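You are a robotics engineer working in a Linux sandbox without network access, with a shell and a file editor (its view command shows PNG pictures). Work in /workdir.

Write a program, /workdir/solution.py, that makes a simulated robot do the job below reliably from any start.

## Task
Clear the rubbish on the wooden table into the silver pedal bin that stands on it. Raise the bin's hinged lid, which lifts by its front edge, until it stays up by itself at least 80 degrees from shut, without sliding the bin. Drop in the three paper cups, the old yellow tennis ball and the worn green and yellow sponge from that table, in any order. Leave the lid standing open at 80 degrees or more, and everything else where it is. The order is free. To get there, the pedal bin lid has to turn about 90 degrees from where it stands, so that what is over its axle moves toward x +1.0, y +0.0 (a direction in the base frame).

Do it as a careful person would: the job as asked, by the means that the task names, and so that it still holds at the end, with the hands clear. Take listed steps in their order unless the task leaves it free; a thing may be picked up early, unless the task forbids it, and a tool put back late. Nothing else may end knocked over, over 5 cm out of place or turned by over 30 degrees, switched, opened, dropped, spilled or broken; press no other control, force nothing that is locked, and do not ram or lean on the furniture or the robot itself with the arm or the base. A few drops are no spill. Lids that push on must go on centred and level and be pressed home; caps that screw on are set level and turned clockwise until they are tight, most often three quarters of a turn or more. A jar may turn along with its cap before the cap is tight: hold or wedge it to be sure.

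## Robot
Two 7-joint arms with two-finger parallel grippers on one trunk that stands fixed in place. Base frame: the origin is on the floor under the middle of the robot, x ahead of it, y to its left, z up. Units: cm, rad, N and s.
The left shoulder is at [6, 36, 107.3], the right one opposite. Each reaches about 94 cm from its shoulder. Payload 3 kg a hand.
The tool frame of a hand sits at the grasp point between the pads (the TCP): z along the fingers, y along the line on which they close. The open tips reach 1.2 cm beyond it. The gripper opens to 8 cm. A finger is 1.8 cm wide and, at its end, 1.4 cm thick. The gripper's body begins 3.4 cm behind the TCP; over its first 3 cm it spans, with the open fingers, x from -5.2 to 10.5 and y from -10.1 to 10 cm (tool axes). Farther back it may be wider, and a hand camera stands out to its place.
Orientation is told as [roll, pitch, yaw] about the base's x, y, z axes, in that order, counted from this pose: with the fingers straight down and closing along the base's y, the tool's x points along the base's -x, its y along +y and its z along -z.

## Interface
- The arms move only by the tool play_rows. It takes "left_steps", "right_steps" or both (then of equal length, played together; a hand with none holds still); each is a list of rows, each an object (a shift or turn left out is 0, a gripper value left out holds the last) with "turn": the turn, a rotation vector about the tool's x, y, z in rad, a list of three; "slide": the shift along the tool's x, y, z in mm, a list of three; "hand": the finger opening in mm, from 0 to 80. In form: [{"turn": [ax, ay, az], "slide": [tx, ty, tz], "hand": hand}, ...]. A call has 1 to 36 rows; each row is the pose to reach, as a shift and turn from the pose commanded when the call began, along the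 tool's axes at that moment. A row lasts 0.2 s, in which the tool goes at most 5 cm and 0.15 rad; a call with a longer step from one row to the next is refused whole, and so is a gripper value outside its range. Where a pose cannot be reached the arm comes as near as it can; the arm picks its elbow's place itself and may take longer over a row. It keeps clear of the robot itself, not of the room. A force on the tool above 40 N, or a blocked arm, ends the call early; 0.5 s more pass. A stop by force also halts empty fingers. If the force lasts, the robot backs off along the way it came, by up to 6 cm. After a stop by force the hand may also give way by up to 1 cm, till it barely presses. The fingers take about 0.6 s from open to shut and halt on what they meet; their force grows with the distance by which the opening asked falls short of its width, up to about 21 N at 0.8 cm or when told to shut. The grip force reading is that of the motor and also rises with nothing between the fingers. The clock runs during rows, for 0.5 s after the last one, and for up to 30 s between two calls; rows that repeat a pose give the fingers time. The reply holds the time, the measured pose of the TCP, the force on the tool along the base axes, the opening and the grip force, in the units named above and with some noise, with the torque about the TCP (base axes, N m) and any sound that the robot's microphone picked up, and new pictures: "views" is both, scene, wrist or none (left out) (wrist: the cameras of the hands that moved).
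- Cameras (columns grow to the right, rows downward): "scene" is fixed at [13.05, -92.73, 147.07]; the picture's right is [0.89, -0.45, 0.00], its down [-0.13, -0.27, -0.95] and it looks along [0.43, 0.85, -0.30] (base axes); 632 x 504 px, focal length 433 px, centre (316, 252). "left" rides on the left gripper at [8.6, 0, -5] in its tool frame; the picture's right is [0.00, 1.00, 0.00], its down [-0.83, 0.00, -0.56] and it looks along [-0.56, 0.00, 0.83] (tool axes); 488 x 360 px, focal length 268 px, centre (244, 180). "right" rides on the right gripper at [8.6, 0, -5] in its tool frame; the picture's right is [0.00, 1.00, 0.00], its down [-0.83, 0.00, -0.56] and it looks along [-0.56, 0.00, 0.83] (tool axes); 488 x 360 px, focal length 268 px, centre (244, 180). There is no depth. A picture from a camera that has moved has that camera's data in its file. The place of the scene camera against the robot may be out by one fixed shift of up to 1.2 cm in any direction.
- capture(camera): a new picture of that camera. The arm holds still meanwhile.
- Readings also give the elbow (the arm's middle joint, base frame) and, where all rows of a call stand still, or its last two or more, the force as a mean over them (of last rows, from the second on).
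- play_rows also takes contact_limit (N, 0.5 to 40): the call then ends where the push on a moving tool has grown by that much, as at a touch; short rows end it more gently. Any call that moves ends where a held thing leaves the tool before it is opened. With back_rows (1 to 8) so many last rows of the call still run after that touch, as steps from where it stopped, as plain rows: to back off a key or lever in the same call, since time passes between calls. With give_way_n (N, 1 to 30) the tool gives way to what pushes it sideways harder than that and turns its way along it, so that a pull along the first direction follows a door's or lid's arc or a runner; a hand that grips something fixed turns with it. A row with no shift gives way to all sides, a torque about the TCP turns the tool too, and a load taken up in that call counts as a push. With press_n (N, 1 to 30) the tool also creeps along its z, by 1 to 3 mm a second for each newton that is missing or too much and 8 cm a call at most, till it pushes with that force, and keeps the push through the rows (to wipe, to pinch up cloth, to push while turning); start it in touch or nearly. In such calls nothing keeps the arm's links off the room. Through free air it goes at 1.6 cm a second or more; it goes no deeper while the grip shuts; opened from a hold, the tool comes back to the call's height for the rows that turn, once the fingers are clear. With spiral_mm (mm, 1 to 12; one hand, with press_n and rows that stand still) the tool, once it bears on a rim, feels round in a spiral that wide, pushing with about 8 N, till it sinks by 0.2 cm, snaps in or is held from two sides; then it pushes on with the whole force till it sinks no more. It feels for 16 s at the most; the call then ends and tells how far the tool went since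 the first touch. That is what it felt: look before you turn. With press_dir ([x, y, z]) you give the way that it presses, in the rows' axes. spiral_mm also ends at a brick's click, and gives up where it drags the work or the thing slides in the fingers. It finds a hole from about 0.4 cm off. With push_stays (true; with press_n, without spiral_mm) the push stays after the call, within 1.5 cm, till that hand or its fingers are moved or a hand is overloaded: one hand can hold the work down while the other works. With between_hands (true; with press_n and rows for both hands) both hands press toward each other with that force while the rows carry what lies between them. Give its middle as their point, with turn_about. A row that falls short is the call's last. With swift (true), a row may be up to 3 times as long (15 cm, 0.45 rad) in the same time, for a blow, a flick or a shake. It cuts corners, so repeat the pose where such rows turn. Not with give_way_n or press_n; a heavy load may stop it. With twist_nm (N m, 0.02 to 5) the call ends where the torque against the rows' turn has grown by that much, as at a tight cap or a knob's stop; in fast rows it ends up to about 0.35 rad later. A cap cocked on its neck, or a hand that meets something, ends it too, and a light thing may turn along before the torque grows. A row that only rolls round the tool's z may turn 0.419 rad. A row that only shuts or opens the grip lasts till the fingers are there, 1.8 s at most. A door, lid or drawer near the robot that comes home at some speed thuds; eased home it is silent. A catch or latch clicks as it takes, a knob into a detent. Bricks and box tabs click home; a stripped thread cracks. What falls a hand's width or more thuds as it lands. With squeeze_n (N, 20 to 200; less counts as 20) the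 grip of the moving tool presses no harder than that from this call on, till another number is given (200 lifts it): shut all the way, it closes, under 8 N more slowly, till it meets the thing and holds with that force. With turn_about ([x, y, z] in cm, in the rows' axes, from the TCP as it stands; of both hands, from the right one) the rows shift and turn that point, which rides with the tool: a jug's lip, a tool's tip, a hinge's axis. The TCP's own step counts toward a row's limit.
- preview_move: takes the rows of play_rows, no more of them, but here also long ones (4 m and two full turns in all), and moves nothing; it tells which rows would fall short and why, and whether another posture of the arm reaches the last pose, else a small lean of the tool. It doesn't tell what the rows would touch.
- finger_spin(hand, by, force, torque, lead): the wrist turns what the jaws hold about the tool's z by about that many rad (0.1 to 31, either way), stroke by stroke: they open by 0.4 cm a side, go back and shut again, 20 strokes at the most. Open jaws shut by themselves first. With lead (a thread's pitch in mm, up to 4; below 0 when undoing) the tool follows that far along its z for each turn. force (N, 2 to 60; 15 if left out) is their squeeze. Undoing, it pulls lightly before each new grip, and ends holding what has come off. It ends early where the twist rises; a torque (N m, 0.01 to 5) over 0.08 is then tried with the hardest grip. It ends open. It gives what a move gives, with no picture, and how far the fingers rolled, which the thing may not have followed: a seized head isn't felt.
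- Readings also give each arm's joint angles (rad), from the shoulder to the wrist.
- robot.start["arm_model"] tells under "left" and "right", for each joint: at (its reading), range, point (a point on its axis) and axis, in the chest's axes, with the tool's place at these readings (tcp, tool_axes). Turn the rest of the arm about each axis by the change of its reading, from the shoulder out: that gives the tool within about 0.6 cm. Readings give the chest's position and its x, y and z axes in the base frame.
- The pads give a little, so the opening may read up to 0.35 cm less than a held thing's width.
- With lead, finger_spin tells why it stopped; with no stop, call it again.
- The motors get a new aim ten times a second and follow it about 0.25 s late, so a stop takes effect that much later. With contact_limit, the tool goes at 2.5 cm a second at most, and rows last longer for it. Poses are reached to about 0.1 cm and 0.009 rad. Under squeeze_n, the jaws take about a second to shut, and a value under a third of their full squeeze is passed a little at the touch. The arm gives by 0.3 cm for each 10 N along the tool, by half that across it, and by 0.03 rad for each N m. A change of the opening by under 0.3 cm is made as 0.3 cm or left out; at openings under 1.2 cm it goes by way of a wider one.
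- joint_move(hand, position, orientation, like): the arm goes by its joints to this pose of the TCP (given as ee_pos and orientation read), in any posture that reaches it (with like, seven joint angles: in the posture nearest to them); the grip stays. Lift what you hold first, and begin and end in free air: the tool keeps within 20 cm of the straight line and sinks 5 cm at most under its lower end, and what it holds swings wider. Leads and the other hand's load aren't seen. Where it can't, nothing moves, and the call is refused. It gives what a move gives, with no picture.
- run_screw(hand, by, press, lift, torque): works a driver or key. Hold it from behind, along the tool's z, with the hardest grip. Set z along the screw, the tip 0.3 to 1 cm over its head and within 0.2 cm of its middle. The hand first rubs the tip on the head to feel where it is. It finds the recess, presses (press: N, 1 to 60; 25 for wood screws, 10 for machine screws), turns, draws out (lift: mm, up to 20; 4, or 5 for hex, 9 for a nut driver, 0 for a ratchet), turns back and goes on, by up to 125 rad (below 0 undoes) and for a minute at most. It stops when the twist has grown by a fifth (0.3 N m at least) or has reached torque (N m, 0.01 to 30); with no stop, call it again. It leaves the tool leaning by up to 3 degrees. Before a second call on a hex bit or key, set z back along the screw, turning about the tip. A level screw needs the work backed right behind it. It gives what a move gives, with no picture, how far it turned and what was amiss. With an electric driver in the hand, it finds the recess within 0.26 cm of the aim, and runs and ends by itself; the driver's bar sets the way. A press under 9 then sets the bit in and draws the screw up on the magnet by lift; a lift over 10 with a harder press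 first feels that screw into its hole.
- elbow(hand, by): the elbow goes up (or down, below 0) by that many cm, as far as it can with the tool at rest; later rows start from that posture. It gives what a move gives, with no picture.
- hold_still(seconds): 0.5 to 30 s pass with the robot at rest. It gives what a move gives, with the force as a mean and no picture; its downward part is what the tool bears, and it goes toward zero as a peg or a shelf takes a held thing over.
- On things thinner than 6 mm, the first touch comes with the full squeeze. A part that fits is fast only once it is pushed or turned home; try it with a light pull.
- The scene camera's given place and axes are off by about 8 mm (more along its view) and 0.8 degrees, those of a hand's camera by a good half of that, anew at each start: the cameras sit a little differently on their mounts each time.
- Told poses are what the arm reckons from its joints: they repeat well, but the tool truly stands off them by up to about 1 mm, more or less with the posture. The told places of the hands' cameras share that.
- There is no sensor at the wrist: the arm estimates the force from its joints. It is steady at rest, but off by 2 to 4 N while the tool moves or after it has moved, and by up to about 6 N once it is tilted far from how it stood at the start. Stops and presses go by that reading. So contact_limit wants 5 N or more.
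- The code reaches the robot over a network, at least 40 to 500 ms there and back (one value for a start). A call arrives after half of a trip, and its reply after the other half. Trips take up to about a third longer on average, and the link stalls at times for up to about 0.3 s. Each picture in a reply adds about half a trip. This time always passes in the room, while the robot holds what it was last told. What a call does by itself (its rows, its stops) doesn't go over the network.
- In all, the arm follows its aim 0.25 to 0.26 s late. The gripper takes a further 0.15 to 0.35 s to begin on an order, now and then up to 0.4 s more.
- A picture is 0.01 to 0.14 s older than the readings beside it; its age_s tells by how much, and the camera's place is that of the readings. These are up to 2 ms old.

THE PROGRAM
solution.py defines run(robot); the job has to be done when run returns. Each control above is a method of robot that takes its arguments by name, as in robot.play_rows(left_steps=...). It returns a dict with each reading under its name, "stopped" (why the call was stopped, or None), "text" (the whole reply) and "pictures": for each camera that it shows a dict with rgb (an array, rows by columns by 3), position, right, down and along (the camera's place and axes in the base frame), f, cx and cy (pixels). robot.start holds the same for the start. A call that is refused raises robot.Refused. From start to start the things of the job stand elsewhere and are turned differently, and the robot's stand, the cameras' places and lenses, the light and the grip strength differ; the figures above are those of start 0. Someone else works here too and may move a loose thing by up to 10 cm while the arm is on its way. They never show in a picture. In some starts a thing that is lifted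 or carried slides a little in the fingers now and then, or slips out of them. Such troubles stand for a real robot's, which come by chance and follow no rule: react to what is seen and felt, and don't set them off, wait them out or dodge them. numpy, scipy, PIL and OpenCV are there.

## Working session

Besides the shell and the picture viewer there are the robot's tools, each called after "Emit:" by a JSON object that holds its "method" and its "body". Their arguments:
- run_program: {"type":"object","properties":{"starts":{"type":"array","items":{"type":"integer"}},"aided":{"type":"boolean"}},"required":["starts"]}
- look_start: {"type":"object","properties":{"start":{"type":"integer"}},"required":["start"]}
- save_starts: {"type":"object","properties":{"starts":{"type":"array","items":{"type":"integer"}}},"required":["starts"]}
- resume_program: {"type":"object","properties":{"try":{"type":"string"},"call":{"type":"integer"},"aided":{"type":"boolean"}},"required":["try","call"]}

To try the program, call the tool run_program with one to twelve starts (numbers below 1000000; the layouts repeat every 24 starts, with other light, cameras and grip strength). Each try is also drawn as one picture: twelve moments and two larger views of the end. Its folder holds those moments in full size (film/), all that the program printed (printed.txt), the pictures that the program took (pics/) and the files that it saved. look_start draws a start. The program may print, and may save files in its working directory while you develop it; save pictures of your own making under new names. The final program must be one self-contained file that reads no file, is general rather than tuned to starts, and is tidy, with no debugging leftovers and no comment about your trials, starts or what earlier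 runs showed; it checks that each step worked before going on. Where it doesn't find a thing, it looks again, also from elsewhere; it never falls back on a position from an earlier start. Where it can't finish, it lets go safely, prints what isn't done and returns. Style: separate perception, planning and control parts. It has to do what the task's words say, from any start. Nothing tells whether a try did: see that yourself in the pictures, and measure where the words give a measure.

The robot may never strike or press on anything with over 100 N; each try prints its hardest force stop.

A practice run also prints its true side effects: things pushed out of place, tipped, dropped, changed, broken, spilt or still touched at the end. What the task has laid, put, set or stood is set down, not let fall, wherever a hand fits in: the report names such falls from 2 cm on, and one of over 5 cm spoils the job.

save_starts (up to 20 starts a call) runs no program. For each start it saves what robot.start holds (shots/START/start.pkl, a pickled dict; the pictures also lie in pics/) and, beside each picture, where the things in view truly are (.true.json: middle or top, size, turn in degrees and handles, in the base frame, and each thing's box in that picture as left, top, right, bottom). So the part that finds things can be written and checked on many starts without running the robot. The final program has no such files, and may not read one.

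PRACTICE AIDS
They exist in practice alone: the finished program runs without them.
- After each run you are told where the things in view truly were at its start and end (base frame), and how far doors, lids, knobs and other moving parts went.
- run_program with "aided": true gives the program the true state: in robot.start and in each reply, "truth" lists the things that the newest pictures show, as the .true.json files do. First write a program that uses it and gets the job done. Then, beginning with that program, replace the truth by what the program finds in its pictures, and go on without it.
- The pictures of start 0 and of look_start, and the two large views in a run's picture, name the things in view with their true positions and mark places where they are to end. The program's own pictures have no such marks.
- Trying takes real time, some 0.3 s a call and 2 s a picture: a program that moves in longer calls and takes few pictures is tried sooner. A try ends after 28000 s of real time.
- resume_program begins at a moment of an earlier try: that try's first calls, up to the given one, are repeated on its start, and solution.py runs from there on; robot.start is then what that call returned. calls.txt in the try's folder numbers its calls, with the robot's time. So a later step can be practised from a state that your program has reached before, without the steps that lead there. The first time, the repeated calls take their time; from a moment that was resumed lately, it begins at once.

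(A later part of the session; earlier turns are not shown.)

Emit:
{"method": "run_program", "body": {"starts": [1012,1013,1014,1015,1016,1017,1018,1019,1020,1021,1022,1023]}}

```text
start 1012: the program ran to its end; ended at 368 s after 155 calls; force stops 0; side effects: none; picture: runs/059_start1012/film.png
truly, at the start (base frame, cm): pedal bin lid middle [64.9, 5.0, 112.3], turned to -0.0 degrees (shut 0.0, open 94.0); paper cup middle [54.2, -26.0, 81.6], turned 162.0 degrees; pedal bin middle [65.0, 5.0, 93.2], turned -90.0 degrees; paper cup middle [52.4, 35.5, 81.6], turned -88.0 degrees; paper cup middle [84.4, -21.2, 81.6], turned 134.0 degrees; tennis ball middle [85.3, 35.9, 79.3], turned -8.0 degrees; sponge middle [31.3, 34.8, 77.6]
truly, at the end (base frame, cm): pedal bin lid middle [78.8, 5.0, 123.5], turned to 89.6 degrees (shut 0.0, open 94.0); pedal bin middle [65.0, 5.0, 93.2], turned -90.0 degrees
truly, parts that move: pedal bin lid turns from 0 (shut) to 94 (open) degrees: -0 at the start, -0 to 89.6 on the way, 89.6 at the end; pedal turns from 0 (shut) to 6 (open) degrees: -0 at the start, -0 to -0 on the way, -0 at the end; table box left latch turns from 0 (shut) to 150 (open) degrees: 148 at the start, 148 to 148 on the way, 148 at the end; table box right latch turns from 0 (shut) to 150 (open) degrees: 148 at the start, 148 to 148 on the way, 148 at the end; table box carry handle turns from 0 (shut) to 92 (open) degrees: -0 at the start, -0 to -0 on the way, -0 at the end
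The lid stands at 0 degrees.
The lid stands at 90 degrees.
Dropped a sponge into the bin.
Dropped a cup into the bin.
Dropped a cup into the bin.
Dropped a cup into the bin.
Dropped a ball into the bin.
The lid stands at 90 degrees.
The rubbish is in the bin and the lid stands open.

start 1013: the program ran to its end; ended at 451 s after 181 calls; force stops 0; side effects: none; picture: runs/059_start1013/film.png
truly, at the start (base frame, cm): pedal bin lid middle [69.9, -5.0, 112.3], turned to -0.0 degrees (shut 0.0, open 94.0); paper cup middle [56.7, -30.5, 81.6], turned -176.0 degrees; pedal bin middle [70.0, -5.0, 93.2], turned -90.0 degrees; paper cup middle [61.2, 23.6, 81.6], turned 20.0 degrees; paper cup middle [85.6, -32.6, 81.6], turned -120.0 degrees; tennis ball middle [87.4, 16.1, 79.3], turned -64.0 degrees; sponge middle [38.2, -9.7, 77.6]
truly, at the end (base frame, cm): pedal bin lid middle [83.9, -5.0, 123.5], turned to 89.7 degrees (shut 0.0, open 94.0); pedal bin middle [70.0, -5.0, 93.2], turned -90.0 degrees
truly, parts that move: pedal bin lid turns from 0 (shut) to 94 (open) degrees: -0 at the start, -0 to 89.7 on the way, 89.7 at the end; pedal turns from 0 (shut) to 6 (open) degrees: -0 at the start, -0 to -0 on the way, -0 at the end; table box left latch turns from 0 (shut) to 150 (open) degrees: 148 at the start, 148 to 148 on the way, 148 at the end; table box carry handle turns from 0 (shut) to 92 (open) degrees: -0 at the start, -0 to -0 on the way, -0 at the end
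The lid stands at 0 degrees.
The lid stands at 90 degrees.
Dropped a sponge into the bin.
Dropped a cup into the bin.
Dropped a cup into the bin.
Setback: the cup slipped out of the fingers.
Dropped a ball into the bin.
Dropped a cup into the bin.
The lid stands at 88 degrees.
The rubbish is in the bin and the lid stands open.

start 1014: the program ran to its end; ended at 443 s after 180 calls; force stops 0; side effects: none; picture: runs/059_start1014/film.png
truly, at the start (base frame, cm): pedal bin lid middle [69.9, 10.0, 112.3], turned to -0.0 degrees (shut 0.0, open 94.0); paper cup middle [61.2, -10.7, 81.6], turned 87.0 degrees; pedal bin middle [70.0, 10.0, 93.2], turned -90.0 degrees; paper cup middle [55.6, 40.3, 81.6], turned -175.0 degrees; paper cup middle [83.8, -9.9, 81.6], turned 150.0 degrees; tennis ball middle [84.0, 29.1, 79.3], turned 72.0 degrees; sponge middle [38.9, 24.5, 77.6]
truly, at the end (base frame, cm): pedal bin lid middle [83.9, 10.0, 123.5], turned to 89.8 degrees (shut 0.0, open 94.0); pedal bin middle [70.0, 10.0, 93.2], turned -90.0 degrees
truly, parts that move: pedal bin lid turns from 0 (shut) to 94 (open) degrees: -0 at the start, -0 to 89.8 on the way, 89.8 at the end; pedal turns from 0 (shut) to 6 (open) degrees: -0 at the start, -0 to -0 on the way, -0 at the end; table box left latch turns from 0 (shut) to 150 (open) degrees: 148 at the start, 148 to 148 on the way, 148 at the end; table box carry handle turns from 0 (shut) to 92 (open) degrees: -0 at the start, -0 to -0 on the way, -0 at the end
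The lid stands at 0 degrees.
The lid stands at 90 degrees.
Dropped a sponge into the bin.
Dropped a cup into the bin.
Dropped a cup into the bin.
Dropped a ball into the bin.
Setback: the cup is not where it was seen before.
Dropped a cup into the bin.
The lid stands at 90 degrees.
The rubbish is in the bin and the lid stands open.

start 1015: the program ran to its end; ended at 410 s after 153 calls; force stops 0; side effects: none; picture: runs/059_start1015/film.png
truly, at the start (base frame, cm): pedal bin lid middle [59.9, -5.0, 112.3], turned to -0.0 degrees (shut 0.0, open 94.0); paper cup middle [54.8, -27.4, 81.6], turned -2.0 degrees; pedal bin middle [60.0, -5.0, 93.2], turned -90.0 degrees; paper cup middle [50.6, 27.3, 81.6], turned -18.0 degrees; paper cup middle [76.2, -28.5, 81.6], turned 117.0 degrees; tennis ball middle [75.1, 13.4, 79.3], turned -92.0 degrees; sponge middle [37.7, 2.4, 77.6]
truly, at the end (base frame, cm): pedal bin lid middle [73.9, -5.0, 123.5], turned to 90.0 degrees (shut 0.0, open 94.0); pedal bin middle [60.0, -5.0, 93.2], turned -90.0 degrees; paper cup middle [64.5, -4.8, 88.4], turned 130.0 degrees
truly, parts that move: pedal bin lid turns from 0 (shut) to 94 (open) degrees: -0 at the start, -0 to 90 on the way, 90 at the end; pedal turns from 0 (shut) to 6 (open) degrees: -0 at the start, -0 to -0 on the way, -0 at the end; table box left latch turns from 0 (shut) to 150 (open) degrees: 148 at the start, 148 to 148 on the way, 148 at the end; table box carry handle turns from 0 (shut) to 92 (open) degrees: -0 at the start, -0 to -0 on the way, -0 at the end
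The lid stands at 0 degrees.
The lid stands at 90 degrees.
Dropped a sponge into the bin.
Dropped a cup into the bin.
Dropped a cup into the bin.
Dropped a ball into the bin.
Dropped a cup into the bin.
The lid stands at 90 degrees.
The rubbish is in the bin and the lid stands open.

start 1016: the program ran to its end; ended at 440 s after 155 calls; force stops 0; side effects: none; picture: runs/059_start1016/film.png
truly, at the start (base frame, cm): pedal bin lid middle [64.9, 0.0, 112.3], turned to -0.0 degrees (shut 0.0, open 94.0); paper cup middle [54.4, -20.9, 81.6], turned 121.0 degrees; pedal bin middle [65.0, 0.0, 93.2], turned -90.0 degrees; paper cup middle [55.2, 21.5, 81.6], turned -80.0 degrees; paper cup middle [75.3, -22.3, 81.6], turned 50.0 degrees; tennis ball middle [66.8, 18.3, 79.3], turned -86.0 degrees; sponge middle [33.4, 19.1, 77.6]
truly, at the end (base frame, cm): pedal bin lid middle [78.9, 0.0, 123.5], turned to 90.3 degrees (shut 0.0, open 94.0); pedal bin middle [64.9, 0.0, 93.2], turned -90.0 degrees
truly, parts that move: pedal bin lid turns from 0 (shut) to 94 (open) degrees: -0 at the start, -0 to 90.3 on the way, 90.3 at the end; pedal turns from 0 (shut) to 6 (open) degrees: -0 at the start, -0 to -0 on the way, -0 at the end; table box left latch turns from 0 (shut) to 150 (open) degrees: 148 at the start, 148 to 148 on the way, 148 at the end; table box carry handle turns from 0 (shut) to 92 (open) degrees: -0 at the start, -0 to -0 on the way, -0 at the end
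The lid stands at 0 degrees.
The lid stands at 88 degrees.
Dropped a sponge into the bin.
Dropped a cup into the bin.
Dropped a cup into the bin.
Dropped a ball into the bin.
Dropped a cup into the bin.
The lid stands at 90 degrees.
The rubbish is in the bin and the lid stands open.

start 1017: the program ran to its end; ended at 417 s after 155 calls; force stops 0; side effects: none; picture: runs/059_start1017/film.png
truly, at the start (base frame, cm): pedal bin lid middle [69.9, 5.0, 112.3], turned to -0.0 degrees (shut 0.0, open 94.0); paper cup middle [56.9, -24.0, 81.6], turned -20.0 degrees; pedal bin middle [70.0, 5.0, 93.2], turned -90.0 degrees; paper cup middle [57.9, 40.6, 81.6], turned 59.0 degrees; paper cup middle [84.6, -22.2, 81.6], turned 19.0 degrees; tennis ball middle [78.0, 38.7, 79.3], turned 71.0 degrees; sponge middle [38.3, 27.8, 77.6]
truly, at the end (base frame, cm): pedal bin lid middle [84.0, 5.0, 123.5], turned to 90.4 degrees (shut 0.0, open 94.0); pedal bin middle [70.0, 5.0, 93.2], turned -90.0 degrees
truly, parts that move: pedal bin lid turns from 0 (shut) to 94 (open) degrees: -0 at the start, -0 to 90.4 on the way, 90.4 at the end; pedal turns from 0 (shut) to 6 (open) degrees: -0 at the start, -0 to -0 on the way, -0 at the end; table box left latch turns from 0 (shut) to 150 (open) degrees: 148 at the start, 148 to 148 on the way, 148 at the end; table box carry handle turns from 0 (shut) to 92 (open) degrees: -0 at the start, -0 to -0 on the way, -0 at the end
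The lid stands at 0 degrees.
The lid stands at 88 degrees.
Dropped a sponge into the bin.
Dropped a cup into the bin.
Dropped a cup into the bin.
Dropped a ball into the bin.
Dropped a cup into the bin.
The lid stands at 90 degrees.
The rubbish is in the bin and the lid stands open.

start 1018: the program ran to its end; ended at 372 s after 159 calls; force stops 0; side effects: none; picture: runs/059_start1018/film.png
truly, at the start (base frame, cm): pedal bin lid middle [59.9, -5.0, 112.3], turned to -0.0 degrees (shut 0.0, open 94.0); paper cup middle [46.2, -29.5, 81.6], turned -91.0 degrees; pedal bin middle [60.0, -5.0, 93.2], turned -90.0 degrees; paper cup middle [60.3, 26.6, 81.6], turned -148.0 degrees; paper cup middle [85.4, -34.0, 81.6], turned 159.0 degrees; tennis ball middle [81.1, 14.8, 79.3], turned -125.0 degrees; sponge middle [29.1, 2.4, 77.6]
truly, at the end (base frame, cm): pedal bin lid middle [73.8, -5.0, 123.5], turned to 89.4 degrees (shut 0.0, open 94.0); pedal bin middle [60.0, -5.0, 93.2], turned -90.0 degrees; paper cup middle [56.3, -3.8, 94.1], turned 162.0 degrees
truly, parts that move: pedal bin lid turns from 0 (shut) to 94 (open) degrees: -0 at the start, -0 to 89.4 on the way, 89.4 at the end; pedal turns from 0 (shut) to 6 (open) degrees: -0 at the start, -0 to -0 on the way, -0 at the end; table box left latch turns from 0 (shut) to 150 (open) degrees: 148 at the start, 148 to 148 on the way, 148 at the end; table box carry handle turns from 0 (shut) to 92 (open) degrees: -0 at the start, -0 to -0 on the way, -0 at the end
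The lid stands at 0 degrees.
The lid stands at 88 degrees.
Dropped a sponge into the bin.
Dropped a cup into the bin.
Dropped a cup into the bin.
Dropped a ball into the bin.
Dropped a cup into the bin.
The lid stands at 88 degrees.
The rubbish is in the bin and the lid stands open.

start 1019: the program ran to its end; ended at 364 s after 157 calls; force stops 0; side effects: none; picture: runs/059_start1019/film.png
truly, at the start (base frame, cm): pedal bin lid middle [59.9, -5.0, 112.3], turned to -0.0 degrees (shut 0.0, open 94.0); paper cup middle [51.7, -25.2, 81.6], turned -25.0 degrees; pedal bin middle [60.0, -5.0, 93.2], turned -90.0 degrees; paper cup middle [52.2, 15.3, 81.6], turned -13.0 degrees; paper cup middle [67.0, -28.6, 81.6], turned -29.0 degrees; tennis ball middle [46.3, 31.6, 79.3], turned 18.0 degrees; sponge middle [28.9, -0.1, 77.6]
truly, at the end (base frame, cm): pedal bin lid middle [73.8, -5.0, 123.5], turned to 89.5 degrees (shut 0.0, open 94.0); pedal bin middle [60.0, -5.0, 93.2], turned -90.0 degrees; paper cup middle [64.2, -4.0, 97.8], turned -73.0 degrees
truly, parts that move: pedal bin lid turns from 0 (shut) to 94 (open) degrees: -0 at the start, -0 to 89.5 on the way, 89.5 at the end; pedal turns from 0 (shut) to 6 (open) degrees: -0 at the start, -0 to -0 on the way, -0 at the end; table box left latch turns from 0 (shut) to 150 (open) degrees: 148 at the start, 148 to 148 on the way, 148 at the end; table box carry handle turns from 0 (shut) to 92 (open) degrees: -0 at the start, -0 to -0 on the way, -0 at the end
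The lid stands at 0 degrees.
The lid stands at 92 degrees.
Dropped a sponge into the bin.
Dropped a ball into the bin.
Dropped a cup into the bin.
Dropped a cup into the bin.
Dropped a cup into the bin.
The lid stands at 92 degrees.
The rubbish is in the bin and the lid stands open.

start 1020: the program ran to its end; ended at 392 s after 155 calls; force stops 0; side effects: none; picture: runs/059_start1020/film.png
truly, at the start (base frame, cm): pedal bin lid middle [64.9, 0.0, 112.3], turned to -0.0 degrees (shut 0.0, open 94.0); paper cup middle [60.2, -24.1, 81.6], turned 180.0 degrees; pedal bin middle [65.0, 0.0, 93.2], turned -90.0 degrees; paper cup middle [50.5, 38.5, 81.6], turned -77.0 degrees; paper cup middle [72.4, -22.8, 81.6], turned -25.0 degrees; tennis ball middle [68.6, 20.1, 79.3], turned 131.0 degrees; sponge middle [28.4, 34.1, 77.6]
truly, at the end (base frame, cm): pedal bin lid middle [78.8, 0.0, 123.5], turned to 89.3 degrees (shut 0.0, open 94.0); pedal bin middle [65.0, 0.0, 93.2], turned -90.0 degrees
truly, parts that move: pedal bin lid turns from 0 (shut) to 94 (open) degrees: -0 at the start, -0 to 89.3 on the way, 89.3 at the end; pedal turns from 0 (shut) to 6 (open) degrees: -0 at the start, -0 to -0 on the way, -0 at the end; table box left latch turns from 0 (shut) to 150 (open) degrees: 148 at the start, 148 to 148 on the way, 148 at the end; table box carry handle turns from 0 (shut) to 92 (open) degrees: -0 at the start, -0 to -0 on the way, -0 at the end
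The lid stands at 0 degrees.
The lid stands at 88 degrees.
Dropped a sponge into the bin.
Dropped a cup into the bin.
Dropped a cup into the bin.
Dropped a ball into the bin.
Dropped a cup into the bin.
The lid stands at 89 degrees.
The rubbish is in the bin and the lid stands open.

start 1021: the program ran to its end; ended at 421 s after 154 calls; force stops 0; side effects: none; picture: runs/059_start1021/film.png
truly, at the start (base frame, cm): pedal bin lid middle [74.9, 5.0, 112.3], turned to -0.0 degrees (shut 0.0, open 94.0); paper cup middle [61.5, -26.2, 81.6], turned -25.0 degrees; pedal bin middle [75.0, 5.0, 93.2], turned -90.0 degrees; paper cup middle [87.4, 28.7, 81.6], turned 47.0 degrees; paper cup middle [76.0, -21.3, 81.6], turned -119.0 degrees; tennis ball middle [61.4, 41.0, 79.3], turned 49.0 degrees; sponge middle [53.8, 11.8, 77.6]
truly, at the end (base frame, cm): pedal bin lid middle [88.8, 5.0, 123.5], turned to 89.6 degrees (shut 0.0, open 94.0); pedal bin middle [75.0, 5.0, 93.2], turned -90.0 degrees
truly, parts that move: pedal bin lid turns from 0 (shut) to 94 (open) degrees: -0 at the start, -0 to 89.6 on the way, 89.6 at the end; pedal turns from 0 (shut) to 6 (open) degrees: -0 at the start, -0 to -0 on the way, -0 at the end; table box left latch turns from 0 (shut) to 150 (open) degrees: 148 at the start, 148 to 148 on the way, 148 at the end; table box right latch turns from 0 (shut) to 150 (open) degrees: 148 at the start, 148 to 148 on the way, 148 at the end; table box carry handle turns from 0 (shut) to 92 (open) degrees: -0 at the start, -0 to -0 on the way, -0 at the end
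The lid stands at 0 degrees.
The lid stands at 87 degrees.
Dropped a sponge into the bin.
Dropped a ball into the bin.
Dropped a cup into the bin.
Dropped a cup into the bin.
Dropped a cup into the bin.
The lid stands at 88 degrees.
The rubbish is in the bin and the lid stands open.

start 1022: the program ran to its end; ended at 379 s after 155 calls; force stops 0; side effects: none; picture: runs/059_start1022/film.png
truly, at the start (base frame, cm): pedal bin lid middle [64.9, -10.0, 112.3], turned to -0.0 degrees (shut 0.0, open 94.0); paper cup middle [56.1, -31.8, 81.6], turned -81.0 degrees; pedal bin middle [65.0, -10.0, 93.2], turned -90.0 degrees; paper cup middle [54.2, 10.6, 81.6], turned -32.0 degrees; paper cup middle [88.9, -28.0, 81.6], turned 80.0 degrees; tennis ball middle [70.1, 13.5, 79.3], turned 27.0 degrees; sponge middle [53.6, 25.7, 77.6]
truly, at the end (base frame, cm): pedal bin lid middle [78.7, -10.0, 123.5], turned to 89.1 degrees (shut 0.0, open 94.0); pedal bin middle [65.0, -10.0, 93.2], turned -90.0 degrees; paper cup middle [69.5, -13.4, 91.4], turned 147.0 degrees
truly, parts that move: pedal bin lid turns from 0 (shut) to 94 (open) degrees: -0 at the start, -0 to 89.1 on the way, 89.1 at the end; pedal turns from 0 (shut) to 6 (open) degrees: -0 at the start, -0 to -0 on the way, -0 at the end; table box left latch turns from 0 (shut) to 150 (open) degrees: 148 at the start, 148 to 148 on the way, 148 at the end; table box carry handle turns from 0 (shut) to 92 (open) degrees: -0 at the start, -0 to -0 on the way, -0 at the end
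The lid stands at 0 degrees.
The lid stands at 88 degrees.
Dropped a sponge into the bin.
Dropped a cup into the bin.
Dropped a cup into the bin.
Dropped a ball into the bin.
Dropped a cup into the bin.
The lid stands at 88 degrees.
The rubbish is in the bin and the lid stands open.

start 1023: the program ran to its end; ended at 359 s after 152 calls; force stops 0; side effects: none; picture: runs/059_start1023/film.png
truly, at the start (base frame, cm): pedal bin lid middle [64.9, 0.0, 112.3], turned to -0.0 degrees (shut 0.0, open 94.0); paper cup middle [58.2, -29.7, 81.6], turned 34.0 degrees; pedal bin middle [65.0, 0.0, 93.2], turned -90.0 degrees; paper cup middle [71.9, 28.6, 81.6], turned 112.0 degrees; paper cup middle [81.2, -26.0, 81.6], turned 168.0 degrees; tennis ball middle [52.7, 38.1, 79.3], turned 8.0 degrees; sponge middle [59.7, 22.0, 77.6]
truly, at the end (base frame, cm): pedal bin lid middle [78.8, 0.0, 123.5], turned to 89.5 degrees (shut 0.0, open 94.0); pedal bin middle [65.0, 0.0, 93.2], turned -90.0 degrees
truly, parts that move: pedal bin lid turns from 0 (shut) to 94 (open) degrees: -0 at the start, -0 to 89.5 on the way, 89.5 at the end; pedal turns from 0 (shut) to 6 (open) degrees: -0 at the start, -0 to -0 on the way, -0 at the end; table box left latch turns from 0 (shut) to 150 (open) degrees: 148 at the start, 148 to 148 on the way, 148 at the end; table box carry handle turns from 0 (shut) to 92 (open) degrees: -0 at the start, -0 to -0 on the way, -0 at the end; table box right latch turns from 0 (shut) to 150 (open) degrees: 148 at the start, 148 to 148 on the way, 148 at the end
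The lid stands at 0 degrees.
The lid stands at 92 degrees.
Dropped a ball into the bin.
Dropped a cup into the bin.
Dropped a sponge into the bin.
Dropped a cup into the bin.
Dropped a cup into the bin.
The lid stands at 92 degrees.
The rubbish is in the bin and the lid stands open.
```

Emit:
{"method": "run_program", "body": {"starts": [1024,1025,1026,1027,1028,1029,1030,1031,1032,1033,1034,1035]}}

```text
start 1024: the program ran to its end; ended at 407 s after 153 calls; force stops 0; side effects: none; picture: runs/060_start1024/film.png
truly, at the start (base frame, cm): pedal bin lid middle [59.9, -5.0, 112.3], turned to -0.0 degrees (shut 0.0, open 94.0); paper cup middle [61.7, -35.6, 81.6], turned -132.0 degrees; pedal bin middle [60.0, -5.0, 93.2], turned -90.0 degrees; paper cup middle [46.1, 33.6, 81.6], turned -21.0 degrees; paper cup middle [80.7, -32.5, 81.6], turned -124.0 degrees; tennis ball middle [66.6, 29.7, 79.3], turned -6.0 degrees; sponge middle [34.4, -14.3, 77.6]
truly, at the end (base frame, cm): pedal bin lid middle [73.7, -5.0, 123.5], turned to 89.2 degrees (shut 0.0, open 94.0); pedal bin middle [60.0, -5.0, 93.2], turned -90.0 degrees; paper cup middle [61.9, -7.4, 95.5], turned -134.0 degrees
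truly, parts that move: pedal bin lid turns from 0 (shut) to 94 (open) degrees: -0 at the start, -0 to 89.2 on the way, 89.2 at the end; pedal turns from 0 (shut) to 6 (open) degrees: -0 at the start, -0 to -0 on the way, -0 at the end; table box left latch turns from 0 (shut) to 150 (open) degrees: 148 at the start, 148 to 148 on the way, 148 at the end; table box carry handle turns from 0 (shut) to 92 (open) degrees: -0 at the start, -0 to -0 on the way, -0 at the end; table box right latch turns from 0 (shut) to 150 (open) degrees: 148 at the start, 148 to 148 on the way, 148 at the end
The lid stands at 0 degrees.
The lid stands at 88 degrees.
Dropped a sponge into the bin.
Dropped a cup into the bin.
Dropped a cup into the bin.
Dropped a ball into the bin.
Dropped a cup into the bin.
The lid stands at 89 degrees.
The rubbish is in the bin and the lid stands open.

start 1025: the program ran to its end; ended at 372 s after 158 calls; force stops 0; side effects: none; picture: runs/060_start1025/film.png
truly, at the start (base frame, cm): pedal bin lid middle [59.9, 10.0, 112.3], turned to -0.0 degrees (shut 0.0, open 94.0); paper cup middle [47.5, -21.9, 81.6], turned 85.0 degrees; pedal bin middle [60.0, 10.0, 93.2], turned -90.0 degrees; paper cup middle [51.6, 40.4, 81.6], turned -93.0 degrees; paper cup middle [59.6, -18.7, 81.6], turned -177.0 degrees; tennis ball middle [64.2, 40.8, 79.3], turned 95.0 degrees; sponge middle [34.4, 11.9, 77.6]
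truly, at the end (base frame, cm): pedal bin lid middle [73.7, 10.0, 123.5], turned to 89.2 degrees (shut 0.0, open 94.0); pedal bin middle [60.0, 10.0, 93.2], turned -90.0 degrees; paper cup middle [67.7, 8.7, 87.5], turned -153.0 degrees
truly, parts that move: pedal bin lid turns from 0 (shut) to 94 (open) degrees: -0 at the start, -0 to 89.2 on the way, 89.2 at the end; pedal turns from 0 (shut) to 6 (open) degrees: -0 at the start, -0 to -0 on the way, -0 at the end; table box left latch turns from 0 (shut) to 150 (open) degrees: 148 at the start, 148 to 148 on the way, 148 at the end; table box carry handle turns from 0 (shut) to 92 (open) degrees: -0 at the start, -0 to -0 on the way, -0 at the end; table box right latch turns from 0 (shut) to 150 (open) degrees: 148 at the start, 148 to 148 on the way, 148 at the end
The lid stands at 0 degrees.
The lid stands at 89 degrees.
Dropped a sponge into the bin.
Dropped a cup into the bin.
Dropped a cup into the bin.
Dropped a cup into the bin.
Dropped a ball into the bin.
The lid stands at 90 degrees.
The rubbish is in the bin and the lid stands open.

start 1026: the program ran to its end; ended at 466 s after 172 calls; force stops 0; side effects: none; picture: runs/060_start1026/film.png
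truly, at the start (base frame, cm): pedal bin lid middle [59.9, 15.0, 112.3], turned to -0.0 degrees (shut 0.0, open 94.0); paper cup middle [50.7, -9.0, 81.6], turned -171.0 degrees; pedal bin middle [60.0, 15.0, 93.2], turned -90.0 degrees; paper cup middle [47.9, 42.0, 81.6], turned 77.0 degrees; paper cup middle [68.8, -7.0, 81.6], turned 38.0 degrees; tennis ball middle [82.2, 40.9, 79.3], turned -101.0 degrees; sponge middle [26.6, 23.4, 77.6]
truly, at the end (base frame, cm): pedal bin lid middle [73.7, 15.0, 123.5], turned to 88.9 degrees (shut 0.0, open 94.0); pedal bin middle [60.0, 15.0, 93.2], turned -90.0 degrees
truly, parts that move: pedal bin lid turns from 0 (shut) to 94 (open) degrees: -0 at the start, -0 to 88.9 on the way, 88.9 at the end; pedal turns from 0 (shut) to 6 (open) degrees: -0 at the start, -0 to -0 on the way, -0 at the end; table box left latch turns from 0 (shut) to 150 (open) degrees: 148 at the start, 148 to 148 on the way, 148 at the end; table box carry handle turns from 0 (shut) to 92 (open) degrees: -0 at the start, -0 to -0 on the way, -0 at the end
The lid stands at 0 degrees.
The lid stands at 88 degrees.
Dropped a cup into the bin.
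Dropped a cup into the bin.
Dropped a cup into the bin.
Dropped a ball into the bin.
Dropped a sponge into the bin.
The lid stands at 89 degrees.
The rubbish is in the bin and the lid stands open.

start 1027: the program ran to its end; ended at 366 s after 157 calls; force stops 0; side effects: none; picture: runs/060_start1027/film.png
truly, at the start (base frame, cm): pedal bin lid middle [59.9, -5.0, 112.3], turned to -0.0 degrees (shut 0.0, open 94.0); paper cup middle [68.9, -29.7, 81.6], turned -51.0 degrees; pedal bin middle [60.0, -5.0, 93.2], turned -90.0 degrees; paper cup middle [45.9, 26.9, 81.6], turned 160.0 degrees; paper cup middle [83.5, -23.5, 81.6], turned -83.0 degrees; tennis ball middle [60.6, 21.6, 79.3], turned 22.0 degrees; sponge middle [28.9, 26.6, 77.6]
truly, at the end (base frame, cm): pedal bin lid middle [73.8, -5.0, 123.5], turned to 89.3 degrees (shut 0.0, open 94.0); pedal bin middle [60.0, -5.0, 93.2], turned -90.0 degrees
truly, parts that move: pedal bin lid turns from 0 (shut) to 94 (open) degrees: -0 at the start, -0 to 89.3 on the way, 89.3 at the end; pedal turns from 0 (shut) to 6 (open) degrees: -0 at the start, -0 to -0 on the way, -0 at the end; table box left latch turns from 0 (shut) to 150 (open) degrees: 148 at the start, 148 to 148 on the way, 148 at the end; table box carry handle turns from 0 (shut) to 92 (open) degrees: -0 at the start, -0 to -0 on the way, -0 at the end
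The lid stands at 0 degrees.
The lid stands at 90 degrees.
Dropped a sponge into the bin.
Dropped a cup into the bin.
Dropped a ball into the bin.
Dropped a cup into the bin.
Dropped a cup into the bin.
The lid stands at 90 degrees.
The rubbish is in the bin and the lid stands open.

start 1028: the program ran to its end; ended at 400 s after 156 calls; force stops 0; side effects: none; picture: runs/060_start1028/film.png
truly, at the start (base frame, cm): pedal bin lid middle [59.9, -25.0, 112.3], turned to -0.0 degrees (shut 0.0, open 94.0); paper cup middle [45.3, -44.9, 81.6], turned 72.0 degrees; pedal bin middle [60.0, -25.0, 93.2], turned -90.0 degrees; paper cup middle [69.4, 3.6, 81.6], turned -13.0 degrees; paper cup middle [64.5, -53.5, 81.6], turned 92.0 degrees; tennis ball middle [85.8, -3.3, 79.3], turned -149.0 degrees; sponge middle [36.1, 9.4, 77.6]
truly, at the end (base frame, cm): pedal bin lid middle [73.6, -25.0, 123.5], turned to 88.6 degrees (shut 0.0, open 94.0); paper cup middle [61.5, -20.1, 86.7], turned 167.0 degrees; pedal bin middle [60.0, -25.0, 93.2], turned -90.0 degrees; paper cup middle [63.8, -28.7, 84.7], turned 119.0 degrees
truly, parts that move: pedal bin lid turns from 0 (shut) to 94 (open) degrees: -0 at the start, -0 to 88.6 on the way, 88.6 at the end; pedal turns from 0 (shut) to 6 (open) degrees: -0 at the start, -0 to -0 on the way, -0 at the end; table box left latch turns from 0 (shut) to 150 (open) degrees: 148 at the start, 148 to 148 on the way, 148 at the end; table box carry handle turns from 0 (shut) to 92 (open) degrees: -0 at the start, -0 to -0 on the way, -0 at the end; table box right latch turns from 0 (shut) to 150 (open) degrees: 148 at the start, 148 to 148 on the way, 148 at the end
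The lid stands at 0 degrees.
The lid stands at 92 degrees.
Dropped a sponge into the bin.
Dropped a cup into the bin.
Dropped a cup into the bin.
Dropped a cup into the bin.
Dropped a ball into the bin.
The lid stands at 92 degrees.
The rubbish is in the bin and the lid stands open.

start 1029: the program ran to its end; ended at 375 s after 154 calls; force stops 0; side effects: none; picture: runs/060_start1029/film.png
truly, at the start (base frame, cm): pedal bin lid middle [64.9, 0.0, 112.3], turned to -0.0 degrees (shut 0.0, open 94.0); paper cup middle [56.8, -24.5, 81.6], turned 178.0 degrees; pedal bin middle [65.0, 0.0, 93.2], turned -90.0 degrees; paper cup middle [55.2, 22.3, 81.6], turned -82.0 degrees; paper cup middle [68.7, -30.6, 81.6], turned 69.0 degrees; tennis ball middle [89.1, 19.6, 79.3], turned 12.0 degrees; sponge middle [47.4, 36.0, 77.6]
truly, at the end (base frame, cm): pedal bin lid middle [78.6, 0.0, 123.5], turned to 88.7 degrees (shut 0.0, open 94.0); pedal bin middle [65.0, 0.0, 93.2], turned -90.0 degrees
truly, parts that move: pedal bin lid turns from 0 (shut) to 94 (open) degrees: -0 at the start, -0 to 88.7 on the way, 88.7 at the end; pedal turns from 0 (shut) to 6 (open) degrees: -0 at the start, -0 to -0 on the way, -0 at the end; table box left latch turns from 0 (shut) to 150 (open) degrees: 148 at the start, 148 to 148 on the way, 148 at the end; table box carry handle turns from 0 (shut) to 92 (open) degrees: -0 at the start, -0 to -0 on the way, -0 at the end; table box right latch turns from 0 (shut) to 150 (open) degrees: 148 at the start, 148 to 148 on the way, 148 at the end
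The lid stands at 0 degrees.
The lid stands at 88 degrees.
Dropped a sponge into the bin.
Dropped a cup into the bin.
Dropped a cup into the bin.
Dropped a cup into the bin.
Dropped a ball into the bin.
The lid stands at 88 degrees.
The rubbish is in the bin and the lid stands open.

start 1030: the program ran to its end; ended at 567 s after 210 calls; force stops 0; side effects: none; picture: runs/060_start1030/film.png
truly, at the start (base frame, cm): pedal bin lid middle [69.9, -5.0, 112.3], turned to -0.0 degrees (shut 0.0, open 94.0); paper cup middle [57.5, -25.0, 81.6], turned 180.0 degrees; pedal bin middle [70.0, -5.0, 93.2], turned -90.0 degrees; paper cup middle [59.5, 20.7, 81.6], turned -16.0 degrees; paper cup middle [63.5, -36.7, 81.6], turned -4.0 degrees; tennis ball middle [86.4, 15.9, 79.3], turned 91.0 degrees; sponge middle [41.0, 31.6, 77.6]
truly, at the end (base frame, cm): pedal bin lid middle [83.7, -5.0, 123.5], turned to 89.1 degrees (shut 0.0, open 94.0); pedal bin middle [70.0, -5.0, 93.2], turned -90.0 degrees
truly, parts that move: pedal bin lid turns from 0 (shut) to 94 (open) degrees: -0 at the start, -0 to 89.1 on the way, 89.1 at the end; pedal turns from 0 (shut) to 6 (open) degrees: -0 at the start, -0 to -0 on the way, -0 at the end; table box left latch turns from 0 (shut) to 150 (open) degrees: 148 at the start, 148 to 148 on the way, 148 at the end; table box carry handle turns from 0 (shut) to 92 (open) degrees: -0 at the start, -0 to -0 on the way, -0 at the end; table box right latch turns from 0 (shut) to 150 (open) degrees: 148 at the start, 148 to 148 on the way, 148 at the end
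The lid stands at 0 degrees.
The lid stands at 89 degrees.
Dropped a sponge into the bin.
Dropped a cup into the bin.
Setback: the cup is not where it was seen before.
Setback: the cup is not where it was seen before.
Dropped a cup into the bin.
Dropped a cup into the bin.
Dropped a ball into the bin.
The lid stands at 89 degrees.
The rubbish is in the bin and the lid stands open.

start 1031: the program ran to its end; ended at 364 s after 158 calls; force stops 0; side effects: none; picture: runs/060_start1031/film.png
truly, at the start (base frame, cm): pedal bin lid middle [64.9, 0.0, 112.3], turned to -0.0 degrees (shut 0.0, open 94.0); paper cup middle [51.9, -26.5, 81.6], turned -94.0 degrees; pedal bin middle [65.0, 0.0, 93.2], turned -90.0 degrees; paper cup middle [57.3, 33.2, 81.6], turned -177.0 degrees; paper cup middle [89.4, -18.2, 81.6], turned 2.0 degrees; tennis ball middle [84.4, 29.3, 79.3], turned 93.0 degrees; sponge middle [34.1, 13.4, 77.6]
truly, at the end (base frame, cm): pedal bin lid middle [78.7, 0.0, 123.5], turned to 89.2 degrees (shut 0.0, open 94.0); pedal bin middle [65.0, 0.0, 93.2], turned -90.0 degrees
truly, parts that move: pedal bin lid turns from 0 (shut) to 94 (open) degrees: -0 at the start, -0 to 89.2 on the way, 89.2 at the end; pedal turns from 0 (shut) to 6 (open) degrees: -0 at the start, -0 to -0 on the way, -0 at the end; table box left latch turns from 0 (shut) to 150 (open) degrees: 148 at the start, 148 to 148 on the way, 148 at the end; table box carry handle turns from 0 (shut) to 92 (open) degrees: -0 at the start, -0 to -0 on the way, -0 at the end
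The lid stands at 0 degrees.
The lid stands at 90 degrees.
Dropped a sponge into the bin.
Dropped a cup into the bin.
Dropped a cup into the bin.
Dropped a ball into the bin.
Dropped a cup into the bin.
The lid stands at 90 degrees.
The rubbish is in the bin and the lid stands open.

start 1032: the program ran to its end; ended at 365 s after 158 calls; force stops 0; side effects: none; picture: runs/060_start1032/film.png
truly, at the start (base frame, cm): pedal bin lid middle [74.9, -10.0, 112.3], turned to -0.0 degrees (shut 0.0, open 94.0); paper cup middle [65.1, -37.1, 81.6], turned -116.0 degrees; pedal bin middle [75.0, -10.0, 93.2], turned -90.0 degrees; paper cup middle [60.1, 23.6, 81.6], turned 112.0 degrees; paper cup middle [79.7, -35.8, 81.6], turned -142.0 degrees; tennis ball middle [78.4, 22.4, 79.3], turned 37.0 degrees; sponge middle [47.1, 26.5, 77.6]
truly, at the end (base frame, cm): pedal bin lid middle [88.8, -10.0, 123.5], turned to 89.3 degrees (shut 0.0, open 94.0); pedal bin middle [75.0, -10.0, 93.2], turned -90.0 degrees
truly, parts that move: pedal bin lid turns from 0 (shut) to 94 (open) degrees: -0 at the start, -0 to 89.3 on the way, 89.3 at the end; pedal turns from 0 (shut) to 6 (open) degrees: -0 at the start, -0 to -0 on the way, -0 at the end; table box left latch turns from 0 (shut) to 150 (open) degrees: 148 at the start, 148 to 148 on the way, 148 at the end; table box carry handle turns from 0 (shut) to 92 (open) degrees: -0 at the start, -0 to -0 on the way, -0 at the end
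The lid stands at 0 degrees.
The lid stands at 90 degrees.
Dropped a sponge into the bin.
Dropped a cup into the bin.
Dropped a cup into the bin.
Dropped a ball into the bin.
Dropped a cup into the bin.
The lid stands at 90 degrees.
The rubbish is in the bin and the lid stands open.

start 1033: the program ran to its end; ended at 382 s after 157 calls; force stops 0; side effects: none; picture: runs/060_start1033/film.png
truly, at the start (base frame, cm): pedal bin lid middle [64.9, 10.0, 112.3], turned to -0.0 degrees (shut 0.0, open 94.0); paper cup middle [70.5, -18.7, 81.6], turned 103.0 degrees; pedal bin middle [65.0, 10.0, 93.2], turned -90.0 degrees; paper cup middle [72.9, 37.2, 81.6], turned 85.0 degrees; paper cup middle [83.8, -1.3, 81.6], turned 84.0 degrees; tennis ball middle [84.6, 35.8, 79.3], turned 122.0 degrees; sponge middle [36.2, 23.2, 77.6]
truly, at the end (base frame, cm): pedal bin lid middle [78.7, 10.0, 123.5], turned to 88.9 degrees (shut 0.0, open 94.0); pedal bin middle [65.0, 10.0, 93.2], turned -90.0 degrees
truly, parts that move: pedal bin lid turns from 0 (shut) to 94 (open) degrees: -0 at the start, -0 to 88.9 on the way, 88.9 at the end; pedal turns from 0 (shut) to 6 (open) degrees: -0 at the start, -0 to -0 on the way, -0 at the end; table box left latch turns from 0 (shut) to 150 (open) degrees: 148 at the start, 148 to 148 on the way, 148 at the end; table box carry handle turns from 0 (shut) to 92 (open) degrees: -0 at the start, -0 to -0 on the way, -0 at the end
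The lid stands at 0 degrees.
The lid stands at 88 degrees.
Dropped a sponge into the bin.
Dropped a cup into the bin.
Dropped a cup into the bin.
Dropped a cup into the bin.
Dropped a ball into the bin.
The lid stands at 88 degrees.
The rubbish is in the bin and the lid stands open.

start 1034: the program ran to its end; ended at 372 s after 156 calls; force stops 0; side effects: none; picture: runs/060_start1034/film.png
truly, at the start (base frame, cm): pedal bin lid middle [59.9, -15.0, 112.3], turned to -0.0 degrees (shut 0.0, open 94.0); paper cup middle [51.0, -34.0, 81.6], turned -11.0 degrees; pedal bin middle [60.0, -15.0, 93.2], turned -90.0 degrees; paper cup middle [49.3, 12.9, 81.6], turned -114.0 degrees; paper cup middle [84.0, -34.6, 81.6], turned -9.0 degrees; tennis ball middle [72.4, 7.6, 79.3], turned -105.0 degrees; sponge middle [32.9, 12.4, 77.6]
truly, at the end (base frame, cm): pedal bin lid middle [73.8, -15.0, 123.5], turned to 89.5 degrees (shut 0.0, open 94.0); pedal bin middle [60.0, -15.0, 93.2], turned -90.0 degrees; paper cup middle [63.7, -9.9, 85.2], turned -135.0 degrees
truly, parts that move: pedal bin lid turns from 0 (shut) to 94 (open) degrees: -0 at the start, -0 to 89.5 on the way, 89.5 at the end; pedal turns from 0 (shut) to 6 (open) degrees: -0 at the start, -0 to -0 on the way, -0 at the end; table box left latch turns from 0 (shut) to 150 (open) degrees: 148 at the start, 148 to 148 on the way, 148 at the end; table box carry handle turns from 0 (shut) to 92 (open) degrees: -0 at the start, -0 to -0 on the way, -0 at the end
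The lid stands at 0 degrees.
The lid stands at 90 degrees.
Dropped a sponge into the bin.
Dropped a cup into the bin.
Dropped a cup into the bin.
Dropped a ball into the bin.
Dropped a cup into the bin.
The lid stands at 90 degrees.
The rubbish is in the bin and the lid stands open.

start 1035: the program ran to its end; ended at 398 s after 154 calls; force stops 0; side effects: none; picture: runs/060_start1035/film.png
truly, at the start (base frame, cm): pedal bin lid middle [64.9, -5.0, 112.3], turned to -0.0 degrees (shut 0.0, open 94.0); paper cup middle [50.8, -29.8, 81.6], turned -111.0 degrees; pedal bin middle [65.0, -5.0, 93.2], turned -90.0 degrees; paper cup middle [51.3, 20.8, 81.6], turned -161.0 degrees; paper cup middle [84.8, -32.5, 81.6], turned -25.0 degrees; tennis ball middle [66.3, 27.5, 79.3], turned -2.0 degrees; sponge middle [33.7, 2.9, 77.6]
truly, at the end (base frame, cm): pedal bin lid middle [78.8, -5.0, 123.5], turned to 89.3 degrees (shut 0.0, open 94.0); pedal bin middle [65.0, -5.0, 93.2], turned -90.0 degrees; paper cup middle [70.9, -3.1, 90.2], turned 107.0 degrees
truly, parts that move: pedal bin lid turns from 0 (shut) to 94 (open) degrees: -0 at the start, -0 to 89.3 on the way, 89.3 at the end; pedal turns from 0 (shut) to 6 (open) degrees: -0 at the start, -0 to -0 on the way, -0 at the end; table box left latch turns from 0 (shut) to 150 (open) degrees: 148 at the start, 148 to 148 on the way, 148 at the end; table box carry handle turns from 0 (shut) to 92 (open) degrees: -0 at the start, -0 to -0 on the way, -0 at the end
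The lid stands at 0 degrees.
The lid stands at 90 degrees.
Dropped a sponge into the bin.
Dropped a cup into the bin.
Dropped a cup into the bin.
Dropped a ball into the bin.
Dropped a cup into the bin.
The lid stands at 91 degrees.
The rubbish is in the bin and the lid stands open.
```

```bash
cd /workdir/dev; cat > ends.py <<'E'
import cv2,glob,sys,numpy as np
T=[]
for f in sorted(glob.glob('/workdir/runs/%s_*/film.png'%sys.argv[1])):
    im=cv2.resize(cv2.imread(f)[600:,60:1240],None,fx=.6,fy=.6,interpolation=cv2.INTER_AREA); T.append(cv2.putText(im,f.split('start')[1][:4],(5,20),0,.7,(0,0,255),2))
cv2.imwrite(sys.argv[2],np.vstack([np.hstack(T[i:i+2]) for i in range(0,len(T),2)]))
E
python3 ends.py 059 m0.png; python3 ends.py 060 m1.png
```

```text
(no output)
```

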